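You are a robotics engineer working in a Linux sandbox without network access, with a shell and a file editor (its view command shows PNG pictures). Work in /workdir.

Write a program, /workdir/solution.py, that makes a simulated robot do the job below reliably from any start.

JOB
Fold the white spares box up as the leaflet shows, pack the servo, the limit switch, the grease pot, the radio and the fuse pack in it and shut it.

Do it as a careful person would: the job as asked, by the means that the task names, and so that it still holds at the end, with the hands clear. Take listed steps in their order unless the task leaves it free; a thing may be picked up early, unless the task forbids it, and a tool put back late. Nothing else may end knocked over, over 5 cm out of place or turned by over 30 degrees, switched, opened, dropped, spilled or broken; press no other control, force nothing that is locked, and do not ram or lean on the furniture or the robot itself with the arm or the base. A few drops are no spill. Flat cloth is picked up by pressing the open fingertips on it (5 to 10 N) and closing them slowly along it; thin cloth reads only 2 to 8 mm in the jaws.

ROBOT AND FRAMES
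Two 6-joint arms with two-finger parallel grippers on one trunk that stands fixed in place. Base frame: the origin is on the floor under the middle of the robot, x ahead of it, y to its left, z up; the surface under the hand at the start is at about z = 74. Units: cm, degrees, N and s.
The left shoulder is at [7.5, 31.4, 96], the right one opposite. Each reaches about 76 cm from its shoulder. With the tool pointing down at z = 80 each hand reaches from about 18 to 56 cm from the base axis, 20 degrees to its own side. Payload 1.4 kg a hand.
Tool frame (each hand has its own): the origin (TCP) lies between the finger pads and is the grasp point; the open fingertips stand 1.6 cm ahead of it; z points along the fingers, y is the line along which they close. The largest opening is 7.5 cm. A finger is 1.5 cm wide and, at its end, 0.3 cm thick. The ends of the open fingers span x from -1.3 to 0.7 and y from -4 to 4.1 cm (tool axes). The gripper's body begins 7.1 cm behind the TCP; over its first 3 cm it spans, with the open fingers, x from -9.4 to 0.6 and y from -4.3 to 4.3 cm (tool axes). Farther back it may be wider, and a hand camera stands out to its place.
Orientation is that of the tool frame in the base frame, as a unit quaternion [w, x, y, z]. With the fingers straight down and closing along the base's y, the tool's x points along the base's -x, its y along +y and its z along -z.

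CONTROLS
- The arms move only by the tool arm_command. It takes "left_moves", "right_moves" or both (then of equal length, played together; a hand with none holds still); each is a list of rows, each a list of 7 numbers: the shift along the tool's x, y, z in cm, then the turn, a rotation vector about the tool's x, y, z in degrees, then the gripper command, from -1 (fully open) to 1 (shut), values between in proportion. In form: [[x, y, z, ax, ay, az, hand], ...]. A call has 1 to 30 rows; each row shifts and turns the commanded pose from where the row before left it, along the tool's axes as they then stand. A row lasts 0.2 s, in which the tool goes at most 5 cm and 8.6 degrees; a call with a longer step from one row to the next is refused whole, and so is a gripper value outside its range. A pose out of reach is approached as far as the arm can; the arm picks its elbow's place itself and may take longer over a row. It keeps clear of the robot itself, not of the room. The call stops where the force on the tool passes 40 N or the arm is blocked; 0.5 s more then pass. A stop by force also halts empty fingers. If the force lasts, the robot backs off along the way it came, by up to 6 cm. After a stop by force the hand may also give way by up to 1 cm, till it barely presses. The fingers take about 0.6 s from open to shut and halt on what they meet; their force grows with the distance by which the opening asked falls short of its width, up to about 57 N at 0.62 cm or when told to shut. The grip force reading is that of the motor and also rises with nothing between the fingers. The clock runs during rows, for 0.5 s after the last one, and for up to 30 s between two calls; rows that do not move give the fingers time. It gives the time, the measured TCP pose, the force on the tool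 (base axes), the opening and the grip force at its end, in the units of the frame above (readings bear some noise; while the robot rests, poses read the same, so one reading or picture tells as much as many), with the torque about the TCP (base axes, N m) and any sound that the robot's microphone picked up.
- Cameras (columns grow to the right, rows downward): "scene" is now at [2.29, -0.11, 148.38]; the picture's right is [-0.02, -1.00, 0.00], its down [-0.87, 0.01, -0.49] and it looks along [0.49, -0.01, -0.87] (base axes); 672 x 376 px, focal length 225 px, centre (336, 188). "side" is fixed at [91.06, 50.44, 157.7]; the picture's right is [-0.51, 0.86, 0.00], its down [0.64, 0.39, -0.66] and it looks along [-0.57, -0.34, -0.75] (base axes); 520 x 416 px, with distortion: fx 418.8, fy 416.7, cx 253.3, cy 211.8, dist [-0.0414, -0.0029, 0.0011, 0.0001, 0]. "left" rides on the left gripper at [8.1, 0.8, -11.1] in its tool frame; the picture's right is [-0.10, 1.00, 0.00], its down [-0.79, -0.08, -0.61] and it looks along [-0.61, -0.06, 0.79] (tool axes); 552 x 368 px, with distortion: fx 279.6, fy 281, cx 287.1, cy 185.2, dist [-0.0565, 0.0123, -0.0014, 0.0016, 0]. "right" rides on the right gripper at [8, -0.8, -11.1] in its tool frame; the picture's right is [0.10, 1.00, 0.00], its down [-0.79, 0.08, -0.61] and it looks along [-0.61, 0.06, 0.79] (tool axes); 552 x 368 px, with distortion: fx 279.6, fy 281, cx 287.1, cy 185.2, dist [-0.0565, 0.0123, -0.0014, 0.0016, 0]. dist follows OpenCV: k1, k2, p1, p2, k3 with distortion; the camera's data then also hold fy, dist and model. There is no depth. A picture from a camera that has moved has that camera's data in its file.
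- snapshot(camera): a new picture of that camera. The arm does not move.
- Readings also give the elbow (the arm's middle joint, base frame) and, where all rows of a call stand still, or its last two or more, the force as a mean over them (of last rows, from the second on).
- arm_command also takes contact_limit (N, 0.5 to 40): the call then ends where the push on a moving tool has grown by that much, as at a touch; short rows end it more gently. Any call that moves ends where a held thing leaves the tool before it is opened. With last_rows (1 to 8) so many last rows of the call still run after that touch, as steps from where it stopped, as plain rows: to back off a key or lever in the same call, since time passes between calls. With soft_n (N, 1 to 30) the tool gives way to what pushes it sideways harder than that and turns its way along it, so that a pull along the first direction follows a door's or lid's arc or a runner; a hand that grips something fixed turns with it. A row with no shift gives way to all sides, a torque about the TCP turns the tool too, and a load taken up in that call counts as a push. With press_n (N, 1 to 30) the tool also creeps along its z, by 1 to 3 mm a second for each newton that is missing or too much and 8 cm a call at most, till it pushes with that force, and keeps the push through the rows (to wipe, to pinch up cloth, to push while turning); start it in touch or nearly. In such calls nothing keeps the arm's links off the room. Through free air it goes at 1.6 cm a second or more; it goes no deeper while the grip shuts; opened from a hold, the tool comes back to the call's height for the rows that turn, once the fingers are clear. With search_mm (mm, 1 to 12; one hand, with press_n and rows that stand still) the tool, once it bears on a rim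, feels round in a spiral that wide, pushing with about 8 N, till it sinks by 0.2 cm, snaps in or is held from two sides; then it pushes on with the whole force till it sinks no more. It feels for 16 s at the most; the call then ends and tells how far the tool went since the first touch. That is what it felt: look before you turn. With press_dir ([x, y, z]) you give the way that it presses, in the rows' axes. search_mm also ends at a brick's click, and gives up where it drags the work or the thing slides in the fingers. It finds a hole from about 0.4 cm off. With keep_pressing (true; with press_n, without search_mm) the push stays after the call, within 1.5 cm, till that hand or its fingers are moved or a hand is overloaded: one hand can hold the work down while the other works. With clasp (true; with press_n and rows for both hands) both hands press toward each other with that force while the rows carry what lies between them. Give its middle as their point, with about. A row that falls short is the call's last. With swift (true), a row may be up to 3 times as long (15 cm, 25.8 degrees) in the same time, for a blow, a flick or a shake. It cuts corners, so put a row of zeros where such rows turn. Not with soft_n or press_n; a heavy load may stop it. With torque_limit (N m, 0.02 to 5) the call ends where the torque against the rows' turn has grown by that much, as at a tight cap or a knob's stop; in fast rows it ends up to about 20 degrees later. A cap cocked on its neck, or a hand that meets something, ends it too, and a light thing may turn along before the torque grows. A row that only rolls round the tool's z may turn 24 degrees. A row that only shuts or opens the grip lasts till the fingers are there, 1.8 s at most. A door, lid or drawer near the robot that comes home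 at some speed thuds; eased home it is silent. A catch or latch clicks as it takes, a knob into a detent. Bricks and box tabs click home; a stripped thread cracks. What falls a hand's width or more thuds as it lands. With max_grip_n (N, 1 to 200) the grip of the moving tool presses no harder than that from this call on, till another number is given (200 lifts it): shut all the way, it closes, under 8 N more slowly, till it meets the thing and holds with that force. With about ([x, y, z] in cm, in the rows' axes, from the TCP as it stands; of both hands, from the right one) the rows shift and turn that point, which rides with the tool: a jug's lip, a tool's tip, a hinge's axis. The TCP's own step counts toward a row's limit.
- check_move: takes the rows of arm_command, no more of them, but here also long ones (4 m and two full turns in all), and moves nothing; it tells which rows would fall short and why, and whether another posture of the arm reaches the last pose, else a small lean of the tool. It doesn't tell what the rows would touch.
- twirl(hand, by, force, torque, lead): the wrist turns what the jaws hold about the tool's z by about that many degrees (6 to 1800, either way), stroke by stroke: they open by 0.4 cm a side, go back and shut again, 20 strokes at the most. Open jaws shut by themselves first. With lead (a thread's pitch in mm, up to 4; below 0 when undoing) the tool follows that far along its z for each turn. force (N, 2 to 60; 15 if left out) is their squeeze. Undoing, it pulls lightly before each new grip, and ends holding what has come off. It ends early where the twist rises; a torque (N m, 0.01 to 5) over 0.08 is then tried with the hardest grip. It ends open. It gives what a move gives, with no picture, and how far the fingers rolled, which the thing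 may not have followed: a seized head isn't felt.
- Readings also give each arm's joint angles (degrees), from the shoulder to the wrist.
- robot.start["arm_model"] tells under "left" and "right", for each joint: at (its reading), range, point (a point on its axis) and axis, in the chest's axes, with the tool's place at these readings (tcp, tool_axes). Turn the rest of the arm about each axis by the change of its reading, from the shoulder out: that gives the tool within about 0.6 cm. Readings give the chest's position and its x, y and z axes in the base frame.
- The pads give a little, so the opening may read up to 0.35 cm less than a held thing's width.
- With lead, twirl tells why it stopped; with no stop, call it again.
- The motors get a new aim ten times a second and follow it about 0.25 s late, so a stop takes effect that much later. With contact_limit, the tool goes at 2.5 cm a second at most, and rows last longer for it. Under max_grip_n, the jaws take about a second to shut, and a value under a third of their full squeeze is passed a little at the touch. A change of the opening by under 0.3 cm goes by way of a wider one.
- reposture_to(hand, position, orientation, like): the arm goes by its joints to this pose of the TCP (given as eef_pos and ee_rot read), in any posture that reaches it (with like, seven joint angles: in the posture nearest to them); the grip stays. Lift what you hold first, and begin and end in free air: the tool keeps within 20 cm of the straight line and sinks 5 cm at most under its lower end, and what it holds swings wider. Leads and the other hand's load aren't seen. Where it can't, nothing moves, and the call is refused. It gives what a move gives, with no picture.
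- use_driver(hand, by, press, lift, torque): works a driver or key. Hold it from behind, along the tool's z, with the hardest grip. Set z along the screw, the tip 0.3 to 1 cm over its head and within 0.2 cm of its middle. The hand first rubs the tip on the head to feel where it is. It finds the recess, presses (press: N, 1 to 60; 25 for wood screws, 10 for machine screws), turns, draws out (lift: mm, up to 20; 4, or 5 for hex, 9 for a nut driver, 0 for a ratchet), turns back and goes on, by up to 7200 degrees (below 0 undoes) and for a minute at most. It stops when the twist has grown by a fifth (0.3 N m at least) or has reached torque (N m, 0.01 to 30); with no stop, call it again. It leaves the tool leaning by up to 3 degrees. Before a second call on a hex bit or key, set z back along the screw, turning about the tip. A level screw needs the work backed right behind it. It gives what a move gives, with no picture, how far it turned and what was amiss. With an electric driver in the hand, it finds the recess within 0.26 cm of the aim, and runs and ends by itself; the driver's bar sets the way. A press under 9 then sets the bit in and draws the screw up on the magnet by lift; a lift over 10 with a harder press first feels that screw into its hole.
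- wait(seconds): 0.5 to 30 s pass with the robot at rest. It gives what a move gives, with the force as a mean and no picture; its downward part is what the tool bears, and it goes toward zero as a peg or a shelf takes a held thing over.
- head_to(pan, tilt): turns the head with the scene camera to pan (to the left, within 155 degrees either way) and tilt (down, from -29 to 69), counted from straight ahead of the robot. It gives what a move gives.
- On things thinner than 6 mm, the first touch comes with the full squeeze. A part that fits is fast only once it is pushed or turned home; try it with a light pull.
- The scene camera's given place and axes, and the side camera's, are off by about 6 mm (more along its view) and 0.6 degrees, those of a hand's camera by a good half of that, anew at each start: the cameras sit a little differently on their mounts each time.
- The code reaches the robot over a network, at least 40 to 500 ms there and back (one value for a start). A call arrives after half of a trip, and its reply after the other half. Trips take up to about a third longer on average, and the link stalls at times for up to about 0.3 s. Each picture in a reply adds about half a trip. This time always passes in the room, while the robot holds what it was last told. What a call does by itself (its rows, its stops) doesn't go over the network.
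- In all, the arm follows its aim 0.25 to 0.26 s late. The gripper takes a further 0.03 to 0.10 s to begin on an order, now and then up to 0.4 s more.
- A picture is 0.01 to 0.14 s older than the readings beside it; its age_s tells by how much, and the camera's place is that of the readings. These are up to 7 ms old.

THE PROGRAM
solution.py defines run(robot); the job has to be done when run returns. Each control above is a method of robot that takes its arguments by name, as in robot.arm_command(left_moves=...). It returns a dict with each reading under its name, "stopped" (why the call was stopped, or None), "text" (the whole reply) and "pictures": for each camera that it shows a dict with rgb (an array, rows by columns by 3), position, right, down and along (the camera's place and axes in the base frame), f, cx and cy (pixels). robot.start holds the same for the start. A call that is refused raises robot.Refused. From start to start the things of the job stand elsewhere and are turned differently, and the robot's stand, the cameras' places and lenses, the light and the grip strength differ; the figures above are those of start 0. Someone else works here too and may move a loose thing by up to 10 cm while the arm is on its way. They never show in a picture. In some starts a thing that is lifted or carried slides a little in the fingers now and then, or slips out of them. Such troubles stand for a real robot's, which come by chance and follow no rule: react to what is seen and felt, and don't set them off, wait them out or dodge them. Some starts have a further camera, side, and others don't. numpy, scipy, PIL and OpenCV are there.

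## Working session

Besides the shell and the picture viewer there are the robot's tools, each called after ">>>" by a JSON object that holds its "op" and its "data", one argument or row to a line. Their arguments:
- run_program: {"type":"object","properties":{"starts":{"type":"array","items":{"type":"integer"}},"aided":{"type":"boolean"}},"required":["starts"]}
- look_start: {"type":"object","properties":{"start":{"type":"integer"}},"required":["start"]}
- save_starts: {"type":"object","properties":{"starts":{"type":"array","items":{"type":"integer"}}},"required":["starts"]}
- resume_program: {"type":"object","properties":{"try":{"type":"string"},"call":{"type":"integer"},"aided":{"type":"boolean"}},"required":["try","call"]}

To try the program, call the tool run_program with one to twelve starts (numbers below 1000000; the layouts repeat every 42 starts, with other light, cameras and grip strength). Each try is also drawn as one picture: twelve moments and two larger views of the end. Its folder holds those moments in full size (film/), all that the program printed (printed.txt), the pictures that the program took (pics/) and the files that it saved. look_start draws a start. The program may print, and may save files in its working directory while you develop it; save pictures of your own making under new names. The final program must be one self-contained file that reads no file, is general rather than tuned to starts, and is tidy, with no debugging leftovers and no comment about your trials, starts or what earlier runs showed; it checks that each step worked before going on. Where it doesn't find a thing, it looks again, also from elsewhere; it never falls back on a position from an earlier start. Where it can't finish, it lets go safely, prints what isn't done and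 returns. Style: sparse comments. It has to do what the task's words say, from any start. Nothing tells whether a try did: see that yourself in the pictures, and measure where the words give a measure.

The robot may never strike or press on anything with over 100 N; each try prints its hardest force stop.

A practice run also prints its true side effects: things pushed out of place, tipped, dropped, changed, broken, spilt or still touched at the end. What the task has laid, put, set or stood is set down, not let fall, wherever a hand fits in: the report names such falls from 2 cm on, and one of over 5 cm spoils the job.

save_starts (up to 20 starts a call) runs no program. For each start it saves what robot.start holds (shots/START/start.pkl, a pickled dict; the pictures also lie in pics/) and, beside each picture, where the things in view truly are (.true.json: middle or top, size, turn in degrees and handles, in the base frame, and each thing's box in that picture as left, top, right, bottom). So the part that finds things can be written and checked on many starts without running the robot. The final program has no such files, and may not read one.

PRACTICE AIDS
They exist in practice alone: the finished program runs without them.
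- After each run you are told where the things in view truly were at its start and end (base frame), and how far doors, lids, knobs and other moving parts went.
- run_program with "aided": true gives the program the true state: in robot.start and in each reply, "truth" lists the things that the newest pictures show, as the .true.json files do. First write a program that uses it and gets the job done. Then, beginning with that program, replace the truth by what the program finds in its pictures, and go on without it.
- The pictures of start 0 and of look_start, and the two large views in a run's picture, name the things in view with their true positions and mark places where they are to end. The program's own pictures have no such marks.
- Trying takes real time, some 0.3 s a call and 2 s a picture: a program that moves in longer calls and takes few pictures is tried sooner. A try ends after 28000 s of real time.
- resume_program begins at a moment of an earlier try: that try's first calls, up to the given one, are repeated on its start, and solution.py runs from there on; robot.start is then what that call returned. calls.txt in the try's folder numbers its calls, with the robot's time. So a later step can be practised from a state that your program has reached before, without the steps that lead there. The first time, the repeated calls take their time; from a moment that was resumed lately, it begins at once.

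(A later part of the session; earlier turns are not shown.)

```bash
cd /workdir && cat exp/e33.py && cat src/lid.py && cat exp/h.py
```

```text
def steady(j,way):
    j.approach(way.arm,j.B@way.poses[0],3,3.0); j.jaws(way.arm,0,rest=4,max_grip_n=200); way.arm.busy=True
def ok(j,ws): return j.best([w for w in ws if w.clearance(j.angles)>0.7])
@guarded
def run(robot):
    j=restore(Folder,robot,'runs/060_start13/ck_hoisted.pkl',783); L,R=j.arms
    for a in j.arms: a.update(j.robot.last)
    j.let_go(R,3.0); R.busy=False
    way,st=j.choose(closing_ways(L,j.angles['back']+j.angles['lid']-2),steadying_ways(R)); steady(j,st)
    save(j,'steady')
    P=j.B@way.poses
    j.travel({L:P[0]},j.height(),0.0)
    j.go(L,P[1],speed=8); j.settle(L)
    stage=0
    for k,(T,slope) in enumerate(zip(P[2:],way.slopes)):
        if slope>116 and stage==0:
            stage=1; j.take(j.robot.wait(seconds=4)); j.go(R,(j.B@st.poses[2],2.2),speed=5); j.settle(R); snap(j,'side')
        if slope>174 and stage==1:
            stage=2; snap(j,'side','right'); j.go(R,j.B@st.poses[3],speed=5)
        j.go(L,T,speed=5)
        if slope>125: snap(j,'side')
    j.press(L,(4,4),0.3)
    j.take(j.robot.wait(seconds=5)); snap(j,'side')
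    j.lift_off(L,6); j.take(j.robot.wait(seconds=3)); snap(j,'side','scene'); print(time.ctime())


def lid_pose(back, lid):
    return panel_poses({'back': back, 'lid': lid})[NAMES.index('lid')]


def hoisting_ways(arm):
    """The hand takes a wing, leaning back, and turns with the lid as it raises it."""
    ways = []
    for (c, s), v, side, lean, most in itertools.product(SIDES.items(), (19.5, 23), (1, -1), (0, 15, 28, 38), (45, 55, 65)):
        grip = hand_pose(np.eye(4), (s * 8.3, v, 2.3), side, 0, lean * side)
        poses = [lid_pose(a, 0) @ grip for a in np.linspace(0, most, 5)] + [shift(0, 0, 3) @ grip]
        ways.append(Way((65 - most) / 4 + max(most - lean - 25, 0), poses, 3.0, ['wing' + c], only=arm, fixed=[0, -1], most=most))
    return ways


def closing_ways(arm, start):
    """Shut jaws go behind the lid's end and follow it over. They slide toward the hinge, and then toward the flap."""
    slopes = np.linspace(start, 180, 23)
    backs, reaches = np.interp(slopes, (0, 100, 180), (0, 90, 90)), np.interp(slopes, (75, 110, 180), (2.5, 5.5, 1.8))
    lids = np.array([lid_pose(b, a - b) for a, b in zip(slopes, backs)])
    cloud, finger = hand_cloud(0.0)
    ways = []
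    for twist, side, first, last, u in itertools.product((-90, -45, 0, 45), (1, -1), (40, 27, 15), (0, 20), (-3, 0, 3)):
        poses = []
        for slope, lid, reach in zip(slopes, lids, reaches):
            lean = np.interp(slope, (90, 170), (first, last))
            along = max(slope, 90 - lean)
            tip = apply(lid, (u, 31.35, 0)) - reach * vec(0, cos(along), sin(along))
            tip += np.interp(slope + lean, (90, 120), (0.6, 0.1)) * vec(0, sin(along), -cos(along))
            poses.append(pose(rot((-lean, 0, 0)), tip) @ hand_pose(np.eye(4), (0, 0, 0), side, twist=twist))
        Q = spread(np.linalg.inv(lids) @ poses, cloud)
        if (np.maximum(-Q[..., 2], Q[..., 1] - 31.4) > np.where(finger, -0.7, 1)).all():
            entry = shift(0, 3.5, 0) @ poses[0]
            ways.append(Way(abs(u) / 3 + (40 - first) / 20, [shift(0, 0, 6) @ entry, entry, *poses], 0.0, NAMES, only=arm,
                            fixed=[0, 1], slopes=slopes))
    return ways


def steadying_ways(arm):
    """The jaws take the front wall. Later the hand leans away: one finger backs the wall, the other guides the flap in."""
    H = hinge_frame('front')
    ways = []
    for u, side, pitch in itertools.product((-4, 0, 4), (1, -1), (-12, 0, 12, 24)):
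        grip = hand_pose(H, (-0.34, u, 3.6), side, 0, pitch)
        guide = hand_pose(H, (0.2, u, 4.1), side, -40, pitch, at=TIP + vec(0, side * 1.1, 0))
        poses = [grip, shift(0, 0, 3) @ grip, guide, shift(0, -1.5, 4) @ guide]
        ways.append(Way(abs(u) / 4 + abs(pitch) / 12, poses, 3.0, NAMES, only=arm))
    return ways


import pickle, json, time, os
np.set_printoptions(precision=2, suppress=True, linewidth=200)
SHORT={'lid flap':'flap','back wall':'back','front wall':'front','inner wall':'inner','wall top':'top','left side':'side-','right side':'side+','left back ear':'back ear-','right back ear':'back ear+','left front ear':'front ear-','right front ear':'front ear+','left lid wing':'wing-','right lid wing':'wing+','lid':'lid'}
_log=open('log.txt','w')
_t0=time.time()
def print(*a):
    _log.write(' '.join(str(x) for x in a).replace('np.float64','')+'\n'); _log.flush()
class Spy:
    def __init__(s,robot): s._r=robot; s.start=robot.start; s.Refused=robot.Refused; s.calls=0; s.T={}; s.last=robot.start; s.eat(robot.start)
    def eat(s,r):
        s.last=r; s.fresh=set(); s.time=r.get('time',getattr(s,'__dict__').get('time',0))
        for t in r.get('truth') or []:
            n=t['name']
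            if n=='white spares box': s.T['box']=(t['centre'],t['yaw'],t['tilt']); s.fresh.add('box')
            elif n.startswith('white spares box ') and 'now' in t: s.T[SHORT[n[17:]]]=t['now']; s.fresh.add(SHORT[n[17:]])
            else: s.T[n]=t
        if 'top' in s.T and 'inner' in s.T:
            s.T['roll']=s.T['top']+s.T['inner']
            if {'top','inner'}&s.fresh: s.fresh.add('roll')
    def __getattr__(s,n):
        f=getattr(s._r,n)
        def call(**k):
            r=f(**k); s.calls+=1; s.eat(r)
            if n=='arm_command':
                short=[l for l in r['text'].split('\n') if l.startswith(('left hand','right hand'))]
                odd=[l for l in r['text'].split('\n') if 'sound' in l.lower() or 'click' in l.lower() or 'thud' in l.lower() or 'heard' in l.lower()]
                if odd: print('   ♪',s.calls,odd)
                if r['stopped'] or short: print('   !!',s.calls,str(r['stopped'])[:110],short and short[0][:200])
            return r
        return call
def _note(self,arm):
    return ','.join(f"{self.robot.T.get(n,-99):.0f}" for n in self.watch)+f"/{arm.squeeze:.0f}/{arm.width:.2f}/{arm.force[2]:.0f}"
Bench.note=_note; Bench.watch=()
def tv(j,*names): return ','.join(f"{j.robot.T.get(n,-99):.0f}"+('' if n in j.robot.fresh else '?') for n in names or j.watch)
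def report(j,tag='',fit=None):
    T=j.robot.T; s=f"[{j.robot.calls} {time.time()-_t0:.0f}r] {tag} B=({j.B[0,3]:.1f},{j.B[1,3]:.1f},{yaw_of(j.B):.1f})"
    if 'box' in T: s+=f" true({T['box'][0][0]},{T['box'][0][1]},{T['box'][1]:.0f}"+(f" z{T['box'][0][2]} tilt{T['box'][2]})" if T['box'][2] else ')')
    s+=' '+' '.join(f"{n}={a:.0f}/{tv(j,n)}" for n,a in j.angles.items() if abs(a)>2 or abs(T.get(n,0))>2)
    print(s+(f' share {fit.share():.2f}' if fit else ''))
def save(j,tag):
    d={k:v for k,v in j.__dict__.items() if k not in('robot','arms')}
    pickle.dump((d,[{**a.__dict__,'chain':a.chain.__dict__} for a in j.arms],j.robot.T),open(f'ck_{tag}.pkl','wb')); print('checkpoint',tag,'call',j.robot.calls)
def restore(cls,robot,path,calls=0):
    d,arms,T=pickle.load(open('/workdir/'+path,'rb')); j=cls.__new__(cls); j.heard=''; j.__dict__.update(d); j.robot=Spy(robot); j.robot.calls=calls; j.arms=[]
    for a in arms: x=Arm.__new__(Arm); x.load=np.zeros(2); x.unsure=True; x.__dict__.update(a); x.chain=Chain.__new__(Chain); x.chain.__dict__.update(a['chain']); j.arms.append(x)
    j.robot.T={**T,**j.robot.T}; return j
def snap(j,*cams):
    for c in cams: j.robot.snapshot(camera=c)
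ITEMS=['servo','limit switch','grease pot','radio','fuse pack']
def cheat(j):
    j.loose={n:np.array(j.robot.T[n]['centre']) for n in ITEMS if n in j.robot.T}; j.claim_space()
    for a in j.arms: a.busy=False
def _seen(j,views,changed,slide):
    pickle.dump(dict(views=[(v.picture.__dict__,v.doubt) for v in views],B=j.B,angles=j.angles,changed=changed,slide=slide,T=dict(j.robot.T),fresh=set(j.robot.fresh)),open(f'look_{j.robot.calls:03d}.pkl','wb'))
Bench.seen=_seen
class Stop(Exception): pass
def check(j,tag,fit):
    report(j,tag,fit); T=j.robot.T
    bad=[n for n,a in j.angles.items() if n in j.robot.fresh and abs(a-T[n])>9]
    if bad or fit.share()<0.5: raise Stop(str(bad))
def guarded(f):
    def run(robot):
        try: f(robot)
        except (Stop,Trouble) as e: print('STOP',type(e).__name__,e)
    return run

def sync(j):
    """after a resume: take the state from the truth"""
    for a in j.arms:
        a.update(j.robot.last); d=apart(a.aim,a.read); print('aim-read',a.hand,np.array(d))
        if d[0]>1.5 or d[1]>3: a.start_afresh()
    fresh=set()
    for c in ('scene','left','right'): j.robot.snapshot(camera=c); fresh|=j.robot.fresh
    T=j.robot.T; j.angles={n:float(T.get(n,0)) if n in fresh else j.angles.get(n,0.0) for n in HINGES}
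    j.B=planar(T['box'][0][0]-0.9,T['box'][0][1],T['box'][1],TABLE)
    j.look(slide=2.5)
_look=Bench.look
def _look2(j,*a,**k):
    f=_look(j,*a,**k); report(j,'look '+' '.join(x.hand for x in a)+' '+','.join(k.get('changed') or ()),f); return f
Bench.look=_look2

KNOWN=('time','left_','right_','chest','head pan','left joints','right joints')
def sounds(j): return [l for l in j.robot.last['text'].split('\n') if not l.startswith(KNOWN)]
import sys
_trace=open('trace.txt','w')
_take=Rig.take
def _take2(j,reply):
    before=[a.read for a in j.arms]; widths=[a.width for a in j.arms]
    _take(j,reply)
    f=sys._getframe(1); names=[]
    while f and len(names)<2:
        if f.f_code.co_name not in ('play','go','jaws','<lambda>','run'): names.append(f.f_code.co_name)
        f=f.f_back
    s=f"{j.robot.calls} {'<'.join(names)[:22]:22s} {tv(j)}"
    for a,b,w in zip(j.arms,before,widths):
        if apart(a.read,b)[0]>0.02 or abs(a.width-w)>0.02 or abs(a.force[2])>7:
            F=getattr(j,'frame',None); F=(j.B if j.B is not None else np.eye(4))@(np.eye(4) if F is None else F)
            p=apply(inv(F)@a.now,TIP); e=p-apply(inv(F)@a.goal,TIP)
            s+=f" |{a.hand[0]} p{p[0]:.1f},{p[1]:.1f},{p[2]:.2f} e{e[0]:.1f},{e[1]:.1f},{e[2]:.1f} w{a.width:.2f} g{a.squeeze:.0f} F"+','.join(f'{x:.0f}' for x in a.force@F[:3,:3])
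    _trace.write(s+(' STOP' if reply.get('stopped') else '')+' '+(reply.get('heard') or '')+'\n'); _trace.flush()
    return reply
Rig.take=_take2
```

```bash
cd /workdir && cat runs/061_start13/trace.txt | cut -c1-200 | sed -n 1,135p
```

```text
784 let_go<<module>        16,-1?,90?,86?,86?,87,92 |r p-0.2,-8.9,3.43 e-0.0,-0.1,-0.2 w2.97 g0 F1,3,-1 
785 let_go<<module>        16,-1?,90?,86?,86?,87,92 |r p0.0,-8.6,7.63 e0.2,0.2,-0.5 w2.97 g0 F-0,-0,-4 
786 travel<approach        16,-1?,90?,86,86?,87,92 |r p8.4,-6.1,6.10 e-0.2,-0.1,0.3 w2.97 g0 F-0,-0,2 
787 approach<slide_box     16,-1?,90?,86,86?,87,92 |r p8.5,-6.0,3.14 e-0.1,-0.0,0.3 w2.97 g0 F-1,-2,2 
788 settle<approach        16,-1?,90?,86,86?,87,92 |r p8.5,-6.0,2.76 e-0.1,0.0,-0.0 w2.97 g0 F-4,-6,1 
789 slide_box<choose       16,-1?,90?,86,86?,87,92 |r p8.4,-6.0,2.70 e-0.1,0.0,-0.1 w0.19 g53 F-4,-7,2 
790 slide_box<choose       16,-1?,90?,86,86?,87,92 |r p7.8,-4.7,2.69 e0.0,0.0,-0.1 w0.19 g53 F-0,-1,2 
791 slide_box<choose       16,-1?,90?,86,86?,87,92 |r p7.8,-4.7,2.74 e0.2,0.2,-0.1 w0.19 g53 F6,9,5 
792 let_go<slide_box       16,-1?,90?,86,86?,87,92 |r p8.4,-6.0,2.78 e0.2,0.1,-0.0 w2.53 g0 F0,-0,0 
793 let_go<slide_box       16,-1?,90?,86,86?,87,92 |r p8.4,-5.9,6.52 e0.2,0.2,-0.8 w2.53 g0 F1,0,-3 
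796 travel<approach        16,-1?,90,86?,86?,87,92 |r p-0.0,-9.0,6.77 e-0.0,-0.2,0.2 w2.98 g0 F0,0,3 
797 approach<steady        16,-1?,90?,86?,86?,87,92 |r p-0.1,-9.0,3.84 e-0.1,-0.2,0.2 w2.98 g0 F-0,-0,3 
798 settle<approach        16,-1?,90?,86?,86?,87,92 |r p0.0,-8.9,3.51 e0.0,-0.1,-0.1 w2.98 g0 F-4,-4,2 
799 steady<<module>        16,-1?,90?,86?,86?,87,92 |r p0.0,-8.8,3.52 e0.0,-0.0,-0.1 w0.88 g53 F-5,-3,2 
800 travel<<module>        16?,-1,90,86,86,87?,92? |l p-0.2,33.4,9.04 e-0.2,0.3,0.0 w0.02 g40 F-4,-1,3 |r p0.0,-8.8,3.52 e0.0,0.0,-0.1 w0.88 g53 F-4,-4,2 
801 <module><_run_code     16?,-1,90,86,86,87?,92? |l p-0.3,33.3,3.07 e-0.3,0.2,0.0 w0.02 g41 F-2,-1,3 
802 settle<<module>        16?,-1,90,86,86,87?,92? |l p-0.0,33.1,2.95 e-0.0,0.0,-0.1 w0.02 g40 F-7,-4,2 
803 <module><_run_code     16?,-1,90,86,86,87?,92? |l p-0.2,29.5,2.70 e-0.2,-0.1,-0.3 w0.02 g41 F6,4,-4 
804 <module><_run_code     16?,-0,90,86,86,87?,92? |l p0.3,29.0,5.00 e0.3,0.2,-0.8 w0.02 g41 F7,6,-3 
805 <module><_run_code     16?,2,90,86,86,87?,92? |l p0.3,27.9,7.57 e0.3,0.3,-0.8 w0.02 g41 F5,5,-2 
806 <module><_run_code     16?,4,90,86,86,87?,92? |l p0.3,26.4,10.00 e0.3,0.4,-0.8 w0.02 g41 F5,4,-2 
807 <module><_run_code     16?,6,90,86,86,87?,92? |l p0.3,24.7,12.30 e0.3,0.4,-0.7 w0.02 g41 F7,4,-2 
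808 <module><_run_code     16?,8,90,86,86,87?,92? |l p0.3,22.7,14.24 e0.3,0.5,-0.7 w0.02 g41 F6,4,-2 
809 <module><_run_code     16?,10,90,86,86,87?,92? |l p0.3,20.6,15.96 e0.3,0.5,-0.6 w0.02 g41 F8,4,-1 
810 <module><_run_code     16?,10,90,86,86,87?,92? |l p0.1,18.4,17.40 e0.1,0.6,-0.4 w0.02 g40 F7,3,-1 
811 <module><_run_code     16?,10,90,86,86,87?,92? |l p0.0,15.9,18.46 e0.0,0.6,-0.4 w0.02 g41 F8,4,-0 
812 <module><_run_code     16?,10,90,86,86,87?,92? |l p0.0,13.2,18.70 e0.0,0.5,-0.2 w0.02 g41 F7,4,-0 
813 <module><_run_code     16?,10,90,86,86,87?,92? |l p0.2,10.9,18.29 e0.2,0.6,-0.2 w0.02 g42 F7,3,-1 
814 <module><_run_code     16?,10,90,86,86,87?,92? |l p-0.0,8.2,18.10 e-0.0,0.2,0.2 w0.02 g41 F-1,1,-1 
815 <module><_run_code     16?,14,90,86,86,87?,92? |l p-0.1,6.3,17.23 e-0.1,0.0,0.3 w0.02 g40 F6,1,1 
816 <module><_run_code     16?,21,90,86,86,87?,92? |l p-0.1,4.9,16.60 e-0.1,0.1,0.4 w0.02 g41 F-3,1,0 
817 <module><_run_code     16?,21,90,86,86,87?,92? |l p0.0,4.9,16.52 e0.0,0.1,0.4 w0.02 g41 F3,2,2 
818 <module><_run_code     16?,15,90,86,86,87?,92? |l p0.1,5.0,16.47 e0.1,0.1,0.3 w0.02 g41 F2,0,0 |r p0.1,-8.7,4.33 e0.1,-0.2,-0.5 w2.16 g0 F-0,1,1 
819 settle<<module>        16?,16,90,86,86,87?,92? |r p-0.0,-8.5,4.56 e-0.0,0.0,-0.2 w2.16 g1 F2,1,-4 
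820 settle<<module>        16?,16,90,86,86,87?,92? |r p0.1,-8.4,4.81 e0.1,0.1,0.0 w2.16 g0 F-0,-1,-5 
822 <module><_run_code     16?,24,90,86,86,87?,92? |l p0.1,3.3,16.32 e0.1,0.1,0.5 w0.02 g41 F-7,3,0 |r p0.1,-8.4,4.82 e0.1,0.1,0.0 w2.16 g0 F1,-0,-5 
823 <module><_run_code     90,32,90,86,86,87?,92? |l p0.2,1.7,15.78 e0.2,0.1,0.5 w0.02 g41 F-7,3,-1 |r p0.1,-8.5,4.82 e0.1,0.0,0.0 w2.17 g0 F1,-1,-4 
825 <module><_run_code     91,40,90,86,86,87?,92? |l p0.1,0.2,14.98 e0.1,0.1,0.5 w0.02 g41 F-5,4,1 |r p0.0,-8.5,4.83 e0.0,0.0,0.0 w2.17 g1 F-0,-1,-4 
827 <module><_run_code     91,41,90,84,86,87?,92? |l p-0.0,-0.9,14.96 e-0.0,0.5,1.5 w0.02 g41 F-2,13,19 |r p0.0,-8.6,4.76 e0.0,-0.1,-0.0 w2.17 g2 F1,-2,-4 
829 <module><_run_code     92,48,90,64,86,87?,92? |l p-0.2,-1.5,13.51 e-0.2,1.3,1.3 w0.02 g41 F-1,14,20 |r p-0.0,-8.6,4.87 e-0.0,-0.1,0.1 w2.17 g1 F3,-3,-0 
831 <module><_run_code     94,48,90,60,86,87?,92? |l p-1.3,-0.1,11.36 e-1.3,3.9,0.6 w0.02 g41 F-4,17,15 |r p-0.1,-8.7,5.04 e-0.1,-0.2,0.2 w2.23 g3 F0,-7,4 
833 <module><_run_code     95,47,90,58,86,87?,92? |l p-1.4,-0.2,10.76 e-1.4,4.8,1.7 w0.02 g40 F3,17,32 
835 <module><_run_code     95,47,90,57,86,87?,92? |l p-1.8,0.6,11.11 e-1.8,6.4,3.9 w0.02 g0 F-1,3,6 |r p-0.2,-8.7,5.12 e-0.2,-0.2,0.3 w2.18 g2 F0,-4,2 STOP 
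839 <module><_run_code     92,39,90,69,86,87?,92? |l p-1.7,0.1,10.84 e0.2,-0.5,-0.3 w0.02 g0 F-0,1,3 |r p0.3,-10.0,8.52 e0.3,-0.0,-0.3 w2.14 g0 F-0,1,-4 
840 <module><_run_code     99,42,126,69?,88,87?,121 |l p-2.1,-1.6,8.42 e-2.1,4.8,3.2 w0.02 g0 F1,3,5 |r p-0.1,-10.8,7.95 e-0.1,-0.8,-0.9 w2.12 g0 F-0,-1,-1 STOP 
842 press<<module>         99,42,126,69?,87,87?,121 |l p-2.4,-1.3,8.12 e-0.3,0.3,0.2 w0.02 g0 F-0,4,10 |r p-0.0,-10.9,7.88 e0.0,-0.1,-0.1 w2.12 g0 F-0,-1,-1 
843 press<<module>         99,42,126,69?,85,87?,121 |l p-2.7,-0.9,7.71 e-0.6,0.7,-0.3 w0.02 g0 F-6,8,7 |r p-0.0,-10.9,7.85 e0.0,-0.1,-0.1 w2.12 g0 F0,-0,-1 
844 <module><_run_code     99,42,126,69?,84,87?,121 |l p-2.7,-0.9,7.68 e-0.6,0.7,-0.3 w0.02 g0 F-5,6,8 
846 lift_off<<module>      74,30,91,75,84,87?,93 |l p-1.8,-2.1,13.48 e0.4,-0.5,-1.0 w0.02 g0 F2,-0,-2 |r p-0.0,-10.9,7.84 e0.0,-0.1,-0.1 w2.16 g0 F1,-0,-1 
847 <module><_run_code     74,30,91,75,84,87?,92 |l p-2.0,-1.9,13.58 e0.2,-0.3,-0.9 w0.02 g0 F2,-1,-2 
```

```bash
cd /workdir && cat src/base.py src/model.py src/motion.py
```

```text
"""Folds the white spares box from its flat blank, packs five parts in it and shuts it."""
import functools
import itertools
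import re

import cv2
import numpy as np
from scipy import ndimage
from scipy.optimize import least_squares
from scipy.spatial.transform import Rotation

HANDS = ('left', 'right')
TABLE = 74.0
DOWN = np.diag([-1.0, 1.0, -1.0])


class Trouble(Exception):
    """A step that could not be done."""


def vec(*a):
    return np.array(a, float)


def unit(v):
    return np.asarray(v, float) / np.linalg.norm(v)


def cos(degrees):
    return np.cos(np.radians(degrees))


def sin(degrees):
    return np.sin(np.radians(degrees))


def bearing(y, x):
    return np.degrees(np.arctan2(y, x))


def wrap(degrees, period=360):
    return (degrees + period / 2) % period - period / 2


def rot(v):
    """The matrix of a rotation vector in degrees."""
    return cv2.Rodrigues(np.radians(np.asarray(v, float)))[0]


def unrot(R):
    return np.degrees(Rotation.from_matrix(R).as_rotvec())


def pose(R=None, p=(0, 0, 0)):
    T = np.eye(4)
    if R is not None:
        T[:3, :3] = R
    T[:3, 3] = p
    return T


def shift(x, y, z):
    return pose(None, (x, y, z))


def planar(x, y, yaw, z=0.0):
    return pose(rot((0, 0, yaw)), (x, y, z))


def yaw_of(T):
    return bearing(T[1, 0], T[0, 0])


def nudge(x):
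    return pose(rot(x[:3]), x[3:6])


def inv(T):
    return pose(T[:3, :3].T, -T[:3, :3].T @ T[:3, 3])


def apply(T, X):
    return np.asarray(X, float) @ T[:3, :3].T + T[:3, 3]


def turn_about(point, v):
    R = rot(v)
    return pose(R, np.asarray(point, float) - R @ point)


def blend(A, B, s):
    return pose(A[:3, :3] @ rot(s * unrot(A[:3, :3].T @ B[:3, :3])), A[:3, 3] + s * (B[:3, 3] - A[:3, 3]))


def apart(A, B):
    """The distance and the angle between two poses."""
    return np.linalg.norm(B[:3, 3] - A[:3, 3]), np.linalg.norm(unrot(A[:3, :3].T @ B[:3, :3]))


class Chain:
    """The kinematics of an arm: an upright joint, three parallel ones and a two-joint wrist."""

    def __init__(self, model, chest):
        self.used = [i for i, a in enumerate(model['axis']) if np.linalg.norm(a) > 0.5]
        self.at = np.array(model['at'], float)[self.used]
        self.lo, self.hi = np.array(model['range'], float)[self.used].T
        self.points = apply(chest, np.array(model['point'])[self.used])
        self.axes = np.array([chest[:3, :3] @ unit(model['axis'][i]) for i in self.used])
        self.tool = chest @ pose(Rotation.from_matrix(np.array(model['tool_axes']).T).as_matrix(), model['tcp'])
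        normal, bend, roll = self.axes[[1, 4, 5]]
        self.square = self.at.copy()
        self.square[4] += wrap(bearing(-normal @ roll, normal @ np.cross(bend, roll)), 180)
        T, points, axes = self.frames(self.square)
        wrist = points[5] + axes[5] * ((points[4] - points[5]) @ axes[5])
        self.wrist = apply(inv(T), wrist)
        self.heading = bearing(-axes[1][0], axes[1][1])
        back = rot((0, 0, -self.heading))
        self.plane = [complex(*(back @ (p - points[0]))[[0, 2]]) for p in (*points[1:4], wrist)]
        self.basis = Rotation.from_matrix(back @ np.array([axes[1], axes[4], np.cross(axes[1], axes[4])]).T).as_matrix()
        self.roll_sign = np.sign(axes[5] @ np.cross(axes[1], axes[4]))
        self.rest = (back @ T[:3, :3]).T @ self.basis

    def frames(self, q):
        T, points, axes = np.eye(4), [], []
        for p, a, d in zip(self.points, self.axes, q - self.at):
            points.append(apply(T, p))
            axes.append(T[:3, :3] @ a)
            T = T @ turn_about(p, a * d)
        return T @ self.tool, np.array(points), np.array(axes)

    def forward(self, q):
        return self.frames(q)[0]

    def inverse(self, T):
        """Joint angles for an array of tool poses, and the room in degrees that is left to the nearest limit."""
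        R = T[..., :3, :3]
        W = T[..., :3, 3] + R @ self.wrist - self.points[0]
        heading = bearing(W[..., 1], W[..., 0])
        c, s = cos(heading)[..., None], sin(heading)[..., None]
        M = np.stack([c * R[..., 0, :] + s * R[..., 1, :], c * R[..., 1, :] - s * R[..., 0, :], R[..., 2, :]], -2)
        M = self.basis.T @ M @ self.rest
        pitch = bearing(-M[..., 1, 2], M[..., 2, 2])
        bend = np.degrees(np.arcsin(np.clip(M[..., 0, 2], -1, 1)))
        roll = bearing(-M[..., 0, 1], M[..., 0, 0]) * self.roll_sign
        shoulder, elbow, hand, wrist = self.plane
        span = np.hypot(W[..., 0], W[..., 1]) + 1j * W[..., 2] - shoulder
        span = span - (wrist - hand) * np.exp(-1j * np.radians(pitch))
        a, b, d = abs(elbow - shoulder), abs(hand - elbow), np.abs(span)
        upper = np.angle(span) + np.arccos(np.clip((a * a + d * d - b * b) / (2 * a * d), -1, 1))
        lower = np.angle(span - a * np.exp(1j * upper))
        first = wrap(np.degrees(np.angle(elbow - shoulder) - upper))
        second = wrap(np.degrees(np.angle(hand - elbow) - lower))
        turn = wrap(heading - self.heading) * np.sign(self.axes[0][2])
        q = wrap(self.square + np.stack([turn, first, second - first, pitch - second, bend, roll], -1))
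        return q, np.minimum(np.minimum(q - self.lo, self.hi - q).min(-1), 5 * (a + b - 0.6 - d))


class Picture:
    def __init__(self, data):
        self.rgb = np.asarray(data['rgb'])
        self.K = np.array([[data['f'], 0, data['cx']], [0, data.get('fy', data['f']), data['cy']], [0, 0, 1.0]])
        self.dist = np.array(data.get('dist', np.zeros(5)), float)
        R = Rotation.from_matrix(np.array([data['right'], data['down'], data['along']]).T).as_matrix()
        self.given = pose(R, data['position'])
        self.T = self.given
        self.balls = []

    def pixels(self, C):
        """The pixels of points in the camera's frame."""
        z = np.maximum(C[..., 2], 0.5)
        x, y = C[..., 0] / z, C[..., 1] / z
        k1, k2, p1, p2 = self.dist[:4]
        r = np.minimum(x * x + y * y, 2.5)
        g = 1 + r * (k1 + k2 * r)
        u = x * g + 2 * p1 * x * y + p2 * (r + 2 * x * x)
        v = y * g + 2 * p2 * x * y + p1 * (r + 2 * y * y)
        return np.stack([self.K[0, 0] * u + self.K[0, 2], self.K[1, 1] * v + self.K[1, 2]], -1)

    def project(self, X, T=None):
        return self.pixels(apply(inv(self.T if T is None else T), X))

    def on_plane(self, uv, z):
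        n = cv2.undistortPoints(np.array(uv, float).reshape(-1, 1, 2), self.K, self.dist).reshape(-1, 2)
        d = np.c_[n, np.ones(len(n))] @ self.T[:3, :3].T
        return self.T[:3, 3] + d * ((z - self.T[2, 3]) / np.minimum(d[:, 2], -1e-3))[:, None]

    def from_above(self, xs, ys, z):
        """The level plane at height z on a grid (rows along x, columns along y), and where it is in view."""
        X = np.stack([*np.meshgrid(xs, ys, indexing='ij'), np.full((len(xs), len(ys)), z)], -1)
        C = apply(inv(self.T), X)
        uv = self.pixels(C).astype(np.float32)
        h, w = self.rgb.shape[:2]
        seen = (C[..., 2] > 1) & (uv > 0).all(-1) & (uv < (w - 1, h - 1)).all(-1)
        return cv2.remap(self.rgb, uv, None, cv2.INTER_LINEAR).astype(np.float32), seen


CARD = 0.28
WALL = 4.92
SIDES = {'+': 1, '-': -1}


def both(points):
    return points + [(-u, v) for u, v in points[::-1]]


def blank_panels():
    """For each panel of the flat blank: its parent, the middle of its crease, the way outward and its outline.

    The box frame lies on the table under the middle of the floor, with v toward the lid and u across.
    """
    panels = {
        'floor': (None, (0, 0), (0, 1), both([(8.65, -9.15), (8.65, 9.15)])),
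        'front': ('floor', (0, -9.15), (0, -1), both([(8.65, -9.15), (8.65, -14.07)])),
        'roll': ('front', (0, -14.07), (0, -1), both([(8.3, -14.07), (8.3, -14.75)])),
        'inner': ('roll', (0, -14.75), (0, -1),
                  both([(8.3, -14.75), (8.3, -19.3), (6.5, -19.3), (6.3, -19.6), (3.1, -19.6), (2.9, -19.3)])),
        'back': ('floor', (0, 9.15), (0, 1), both([(8.65, 9.15), (8.65, 14.04)])),
        'lid': ('back', (0, 14.04), (0, 1), both([(8.2, 14.04), (8.2, 31.35)])),
        'flap': ('lid', (0, 31.35), (0, 1), both([(7.8, 31.35), (6.7, 35.4)]))}
    for c, s in SIDES.items():
        for name, parent, crease, out, outline in (
                ('side', 'floor', (8.65, 0), (1, 0), [(8.65, -8.8), (13.57, -8.8), (13.57, 8.8), (8.65, 8.8)]),
                ('front ear', 'side' + c, (11.1, -8.8), (0, -1),
                 [(8.9, -8.8), (13.3, -8.8), (13.3, -12.8), (12.3, -14.7), (8.9, -14.7)]),
                ('back ear', 'side' + c, (11.1, 8.8), (0, 1),
                 [(8.9, 8.8), (13.3, 8.8), (13.3, 12.5), (12.3, 14.4), (8.9, 14.4)]),
                ('wing', 'lid', (8.2, 23), (1, 0),
                 [(8.2, 14.65), (9.4, 15.15), (10.6, 16.3), (11.6, 17.7), (12.4, 19.2), (12.4, 29.2), (8.2, 30.65)])):
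            panels[name + c] = (parent, (s * crease[0], crease[1]), (s * out[0], out[1]),
                                [(s * u, v) for u, v in outline])
    return panels


PANELS = blank_panels()
NAMES = list(PANELS)
HINGES = [name for name in NAMES if name not in ('floor', 'inner')]
SLOTS = [[(s * 2.85, -8.62), (s * 6.55, -8.62), (s * 6.55, -8.17), (s * 2.85, -8.17)] for s in (1, -1)]


def panel_poses(angles):
    """Where each panel's flat coordinates lie in the box frame. The roll-over's two creases share its angle."""
    poses = {'floor': np.eye(4)}
    for name in NAMES[1:]:
        parent, crease, (a, b), _ = PANELS[name]
        angle = angles.get('roll', 0) / 2 if name in ('roll', 'inner') else angles.get(name, 0)
        poses[name] = poses[parent] @ turn_about(vec(*crease, CARD / 2), vec(b, -a, 0) * angle)
    return np.array([poses[n] for n in NAMES])


def family(name):
    return [name] + [m for n in NAMES if PANELS[n][0] == name for m in family(n)]


def rim_points(step=0.45):
    """Points along all outlines: panel, place, way outward and the panel beyond (-1 at a cut edge)."""
    outlines = [np.array(PANELS[n][3], np.float32) for n in NAMES]
    found = []
    for i, outline, hole in [(i, o, False) for i, o in enumerate(outlines)] + [(0, np.float32(s), True) for s in SLOTS]:
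        for a, b in zip(outline, np.roll(outline, -1, 0)):
            length = np.linalg.norm(b - a)
            if length < 0.8:
                continue
            out = vec(b[1] - a[1], a[0] - b[0]) / length
            if (cv2.pointPolygonTest(outline, tuple(map(float, (a + b) / 2 + 0.05 * out)), False) > 0) != hole:
                out = -out
            n = max(1, int(length / step))
            for s in (np.arange(n) + 0.5) / n:
                p = a + s * (b - a)
                beyond = [j for j, o in enumerate(outlines)
                          if j != i and cv2.pointPolygonTest(o, tuple(map(float, p + 0.05 * out)), False) > 0]
                found.append((i, (*p, CARD / 2), (*out, 0), beyond[0] if beyond else -1))
    return [np.array(column) for column in zip(*found)]


RIM_PANEL, RIM_PLACE, RIM_OUT, RIM_BEYOND = rim_points()
HULLS = [cv2.convexHull(np.array(PANELS[n][3], np.float32), clockwise=False)[:, 0].astype(float) for n in NAMES]


def hidden(points, owner, eye, poses):
    """Which points of the box frame some panel hides from the eye."""
    result = np.zeros(len(points), bool)
    for i, (T, hull) in enumerate(zip(poses, HULLS)):
        P, E = apply(inv(T), points), apply(inv(T), eye)
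        a, b = P[:, 2] - CARD / 2, E[2] - CARD / 2
        crosses = (a * b < 0) & (owner != i)
        if crosses.any():
            X = P[crosses, :2] + (E[:2] - P[crosses, :2]) * (a / (a - b + 1e-12))[crosses, None]
            along = np.roll(hull, -1, 0) - hull
            along /= np.linalg.norm(along, axis=1)[:, None]
            D = X[:, None] - hull
            result[crosses] |= (along[:, 0] * D[..., 1] - along[:, 1] * D[..., 0] > -0.15).all(1)
    return result


def hinge_frame(name, angles=None):
    """A frame on a panel's crease, fixed to its parent: x is the way outward when flat, z the parent's inner side."""
    parent, crease, (a, b), _ = PANELS[name]
    return panel_poses(angles or {})[NAMES.index(parent)] @ planar(*crease, bearing(b, a)) @ shift(0.34 * (name == 'roll'), 0, 0)


def panel_length(name):
    _, crease, out, outline = PANELS[name]
    return 4.89 if name == 'roll' else float(((np.array(outline) - crease) @ out).max())


TIP = vec(0.2, 0, 1.52)
OPEN = 7.5
STIFFNESS = vec(470, 620, 450, 60, 24, 21)  # of the joints, in N cm a degree


def hand_pieces(width):
    """The corners of the hand's convex pieces in the tool frame: two fingers, body, camera and wrist."""
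    w = width / 2
    finger = [(0.6, w, 1.6), (-0.3, w + 0.3, 1.6), (0.6, w + 1, -1.4), (-3.2, w + 0.6, -1.4), (-8.5, w + 1.6, -5.5),
              (0.6, w + 1.6, -5.5), (0.6, w, -7), (-8.5, w, -7)]
    halves = [[(-9.4, 5.2, -7.1), (0.6, 5.2, -7.1), (-9.4, 5.2, -10), (0.6, 5.2, -10), (-8, 3, -14), (-0.8, 3, -14)],
              [(0.6, 1.5, -12), (6, 2.6, -9), (10.3, 2.6, -10), (9, 2.6, -14)],
              [(-8, 3, -14), (-0.8, 3, -14), (-8, 4, -27), (-0.8, 4, -27)]]
    mirror = vec(1, -1, 1)
    return [np.array(finger), finger * mirror] + [np.r_[half, half * mirror] for half in halves]


def hand_points(width):
    return np.concatenate(hand_pieces(width))


@functools.lru_cache(None)
def hand_cloud(width):
    """Points all over the hand, and which of them belong to the fingers."""
    clouds = []
    for corners in hand_pieces(width):
        P = np.concatenate([np.linspace(a, b, int(np.linalg.norm(b - a)) + 2) for a, b in itertools.combinations(corners, 2)])
        P = np.r_[corners, P]
        clouds.append(np.r_[corners, P[np.unique(np.floor(P / 2), axis=0, return_index=True)[1]]])
    cloud = np.concatenate(clouds)
    return cloud, np.arange(len(cloud)) < len(clouds[0]) + len(clouds[1])


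def spread(poses, points):
    """The points carried by each of an array of poses."""
    return points @ np.swapaxes(poses[..., :3, :3], -1, -2) + poses[..., None, :3, 3]


def hand_pose(frame, tip, side, roll=0.0, pitch=0.0, twist=0.0, at=TIP):
    """A tool pose in some frame: the jaws close along its x and the camera is toward side times its y.

    roll leans the hand's body toward -x and pitch leans it toward the camera; twist turns it all about the upright.
    """
    R = rot((0, 0, twist)) @ rot((0, -roll, 0)) @ rot((-side * pitch, 0, 0)) @ rot((0, 0, 90 * side)) @ rot((180, 0, 0))
    return frame @ pose(R, np.asarray(tip, float) - R @ at)


def reading(reply, hand):
    w, x, y, z = reply[hand + '_ee_rot']
    return pose(Rotation.from_quat([x, y, z, w]).as_matrix(), reply[hand + '_eef_pos'])


class Arm:
    """One arm. goal and now are true poses; aim and read are what the robot takes them for."""

    def __init__(self, hand, start):
        self.hand = hand
        self.side = 1 if hand == 'left' else -1
        self.chain = Chain(start['arm_model'][hand], pose(np.array(start['chest axes']).T, start['chest position']))
        self.offsets = np.zeros(6)
        self.mount_error = np.eye(4)
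        self.update(start)
        self.start_afresh()
        self.opening = OPEN
        self.busy = False

    def update(self, reply):
        self.read = reading(reply, self.hand)
        self.joints = reply[self.hand + '_joint angles']
        self.q = np.array(self.joints)[self.chain.used]
        self.width = reply[self.hand + '_width']
        self.squeeze = reply[self.hand + '_gripper_force']
        self.force = np.array(reply[self.hand + '_wrist_force'])

    def start_afresh(self):
        self.aim, self.goal, self.trim, self.load = self.read, self.now, np.zeros(3), np.zeros(2)
        self.unsure = True

    def correction(self, q, offsets):
        return self.chain.forward(q + offsets) @ inv(self.chain.forward(q))

    @property
    def now(self):
        return self.correction(self.q, self.offsets) @ self.read

    def command(self):
        """The aim that brings the hand to its goal while the two fingertips bear down with their load."""
        q = self.chain.inverse(self.goal)[0]
        _, points, axes = self.chain.frames(q)
        tips = apply(self.goal, TIP + np.outer((-1, 1), (0, self.opening / 2, 0)))
        torque = sum((np.cross(tip - points, (0, 0, load)) * axes).sum(1) for tip, load in zip(tips, self.load))
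        return shift(*self.trim) @ self.correction(q, -self.offsets - torque / STIFFNESS) @ self.goal

    def rows(self, track):
        rows = []
        for self.goal, self.opening, self.load in track:
            step = inv(self.aim) @ self.command()
            move, turn = step[:3, 3], unrot(step[:3, :3])
            move = move * min(1, 4.95 / (np.linalg.norm(move) + 1e-9))
            turn = turn * min(1, 8.55 / (np.linalg.norm(turn) + 1e-9))
            self.aim = self.aim @ pose(rot(turn), move)
            rows.append([float(x) for x in (*move, *turn, np.clip(1 - 2 * self.opening / OPEN, -1, 1))])
        return rows

    def balls(self):
        """Balls (x, y, z, radius) that fill the arm from shoulder to wrist."""
        joints = self.chain.frames(self.q + self.offsets)[1][1:5]
        return [(*p, 4.5) for a, b in zip(joints, joints[1:]) for p in np.linspace(a, b, 12)]

    def room(self, poses, width=OPEN):
        """For each pose, the degrees left to the nearest limit; below 0 where the robot's own body is in the way."""
        q, room = self.chain.inverse(poses)
        room = np.minimum(room, self.chain.hi[3] - q[..., 3] + self.offsets[3])
        P = spread(poses, hand_points(width))
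        trunk = np.maximum(P[..., 0] - 16.5, P[..., 2] - 93).min(-1)
        shoulder = (np.linalg.norm(P[..., :2] - self.chain.points[0, :2], axis=-1) - 11).min(-1)
        return np.minimum(room, 4 * np.minimum(trunk, shoulder))


class Rig:
    """Both arms and the cameras."""

    def __init__(self, robot):
        self.robot = robot
        self.arms = [Arm(h, robot.start) for h in HANDS]
        self.scene_error = np.eye(4)
        self.heard = ''

    def other(self, arm):
        return self.arms[self.arms[0] is arm]

    def take(self, reply):
        for arm in self.arms:
            arm.update(reply)
        self.heard += reply.get('heard') or ''
        return reply

    def play(self, tracks, carrying=False, **options):
        """Runs lists of (true pose, opening, load), one entry a row. Returns why it ended early, or None."""
        n = max(len(t) for t in tracks.values())
        tracks = {arm: t + [t[-1]] * (n - len(t)) for arm, t in tracks.items()}
        first, repeats = 0, 2
        while first < n:
            moves = {arm.hand + '_moves': arm.rows(track[first:first + 30]) for arm, track in tracks.items()}
            reply = self.take(self.robot.arm_command(**moves, **options))
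            trouble = reply['stopped']
            for arm in self.arms:
                short = [line for line in reply['text'].split('\n') if line.startswith(arm.hand + ' hand')]
                if reply['stopped'] or short and (np.array(apart(arm.aim, arm.read)) > (2, 5)).any():
                    arm.start_afresh()
                    trouble = trouble or short[0]
                arm.unsure |= bool(short)
            lost = re.search(r'row (\d+).*held thing left', trouble or '')
            if trouble and (carrying or not lost):
                return trouble
            repeats -= bool(lost)
            first += int(lost.group(1)) - (repeats >= 0) if lost else 30
        return None

    def track(self, arm, goals, speed, width=None, rest=0, load=None):
        """Rows through the goals at speed cm a second, the opening going evenly to each (pose, opening)."""
        rows, A, w = [], arm.goal, arm.opening if width is None else width
        for goal in goals:
            B, w1 = goal if isinstance(goal, tuple) else (goal, w)
            cm, degrees = apart(A, B)
            n = max(1, int(np.ceil(max(5 * cm / speed, degrees / min(7.5, speed)) - 0.05)))
            rows += [(blend(A, B, i / n), w + (w1 - w) * i / n) for i in range(1, n + 1)]
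            A, w = B, w1
        rows += [(A, w)] * rest
        loads = np.linspace(arm.load, arm.load if load is None else load, len(rows) + 1)[1:]
        return [(*row, share) for row, share in zip(rows, loads)]

    def go(self, arm, *goals, speed=10.0, width=None, rest=0, load=None, **options):
        return self.play({arm: self.track(arm, goals, speed, width, rest, load)}, **options)

    def jaws(self, arm, width, rest=3, **options):
        return self.go(arm, width=width, rest=rest, **options)

    def settle(self, arm, within=0.12):
        """Trims the aim till the hand stands where it was sent."""
        for _ in range(3):
            miss = apply(arm.goal, TIP) - apply(arm.now, TIP)
            if np.abs(miss).max() < within:
                break
            arm.trim = np.clip(arm.trim + 0.9 * miss, -1.2, 1.2)
            self.go(arm, rest=1)

    def press(self, arm, load, gap=0.0):
        """Lowers the hand by the gap that is left, and makes its two fingertips bear down with these forces."""
        stopped = gap and self.go(arm, shift(0, 0, -gap - 0.15) @ arm.goal, speed=2.5)
        deeper = 0.02 * (sum(load) - max(arm.load.sum(), arm.force[2]))
        stopped = stopped or self.go(arm, shift(0, 0, -deeper) @ arm.goal, load=np.array(load, float), rest=3)
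        for _ in range(3):
            if stopped or abs(self.sinking(arm)) < 0.14:
                break
            stopped = self.go(arm, shift(0, 0, -self.sinking(arm)) @ arm.goal, speed=2.5)
        return stopped

    def sinking(self, arm):
        """How much deeper a hand has to go to bear down with its load."""
        return float(np.clip((arm.load.sum() - arm.force[2]) / 22, -0.3, 0.3))

    def route(self, arm, goal, height, width):
        """Rows up to where all of the hand is above height, over by the joints, and down to the goal."""
        def raised(T, extra=0.0):
            lift = max(0, TABLE + height + extra - apply(T, hand_points(OPEN))[:, 2].min())
            T = shift(0, 0, lift) @ T
            inward = unit(np.r_[arm.chain.points[0, :2] - T[:2, 3], 0])
            for back in np.arange(0, 12, 0.5):
                if arm.chain.inverse(shift(*back * inward) @ T)[1] > 2.5:
                    break
            return shift(*back * inward) @ T

        for extra in (0, 2, 4, 7):
            A, B = raised(arm.goal, extra), raised(goal, extra)
            qa, qb = arm.chain.inverse(np.array([A, B]))[0]
            n = int(np.ceil(max(apart(A, B)[0] / 1.5, np.abs(qb - qa).max() / 3, 1)))
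            way = [arm.chain.forward(qa + (qb - qa) * i / n) for i in range(1, n + 1)]
            if min(apply(T, hand_points(OPEN))[:, 2].min() for T in way) > TABLE + height - 1:
                break
        kept = [A]
        for T, after in zip(way, way[1:]):
            cm, degrees = apart(kept[-1], after)
            if cm > 4.2 or degrees > 7.5:
                kept.append(T)
        rows = self.track(arm, [A], 14)
        n = int(np.ceil(apart(B, goal)[0] / 2.2)) + 1
        way = kept[1:] + [blend(B, goal, 1 - (1 - i / n) ** 1.6) for i in range(n + 1)]
        return rows + [(T, arm.opening if width is None else width, np.zeros(2)) for T in way]

    def pin_aim(self, arm):
        """Rows are steps from the commanded pose; after a stop this makes that pose known again."""
        arm.start_afresh()
        x, y, z, w = map(float, Rotation.from_matrix(arm.aim[:3, :3]).as_quat())
        try:
            self.take(self.robot.reposture_to(hand=arm.hand, position=arm.aim[:3, 3].tolist(), orientation=[w, x, y, z],
                                              like=list(arm.joints)))
            arm.unsure = False
        except self.robot.Refused as e:
            print('REFUSED', e)

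    def travel(self, goals, height, width=None):
        """Takes each arm to its goal over everything that is lower than height."""
        for _ in range(3):
            for arm in goals:
                arm.trim = np.zeros(3)
                if arm.unsure:
                    self.pin_aim(arm)
            self.play({arm: self.route(arm, goal, height, width) for arm, goal in goals.items()})
            goals = {arm: goal for arm, goal in goals.items() if (np.array(apart(arm.now, goal)) > (1.8, 5)).any()}
            if not goals:
                return
            for arm in goals:
                arm.start_afresh()
        raise Trouble('a hand did not get where it was sent')

    def picture(self, arm=None):
        """A picture from an arm's camera or else from the head's, with its pose corrected."""
        name = arm.hand if arm else 'scene'
        picture = Picture(self.robot.snapshot(camera=name)['pictures'][name])
        if arm:
            picture.T = arm.correction(arm.q, arm.offsets) @ picture.given @ arm.mount_error
        else:
            picture.T = picture.given @ self.scene_error
        picture.balls = [ball for other in self.arms if other is not arm for ball in other.balls()]
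        return picture
```

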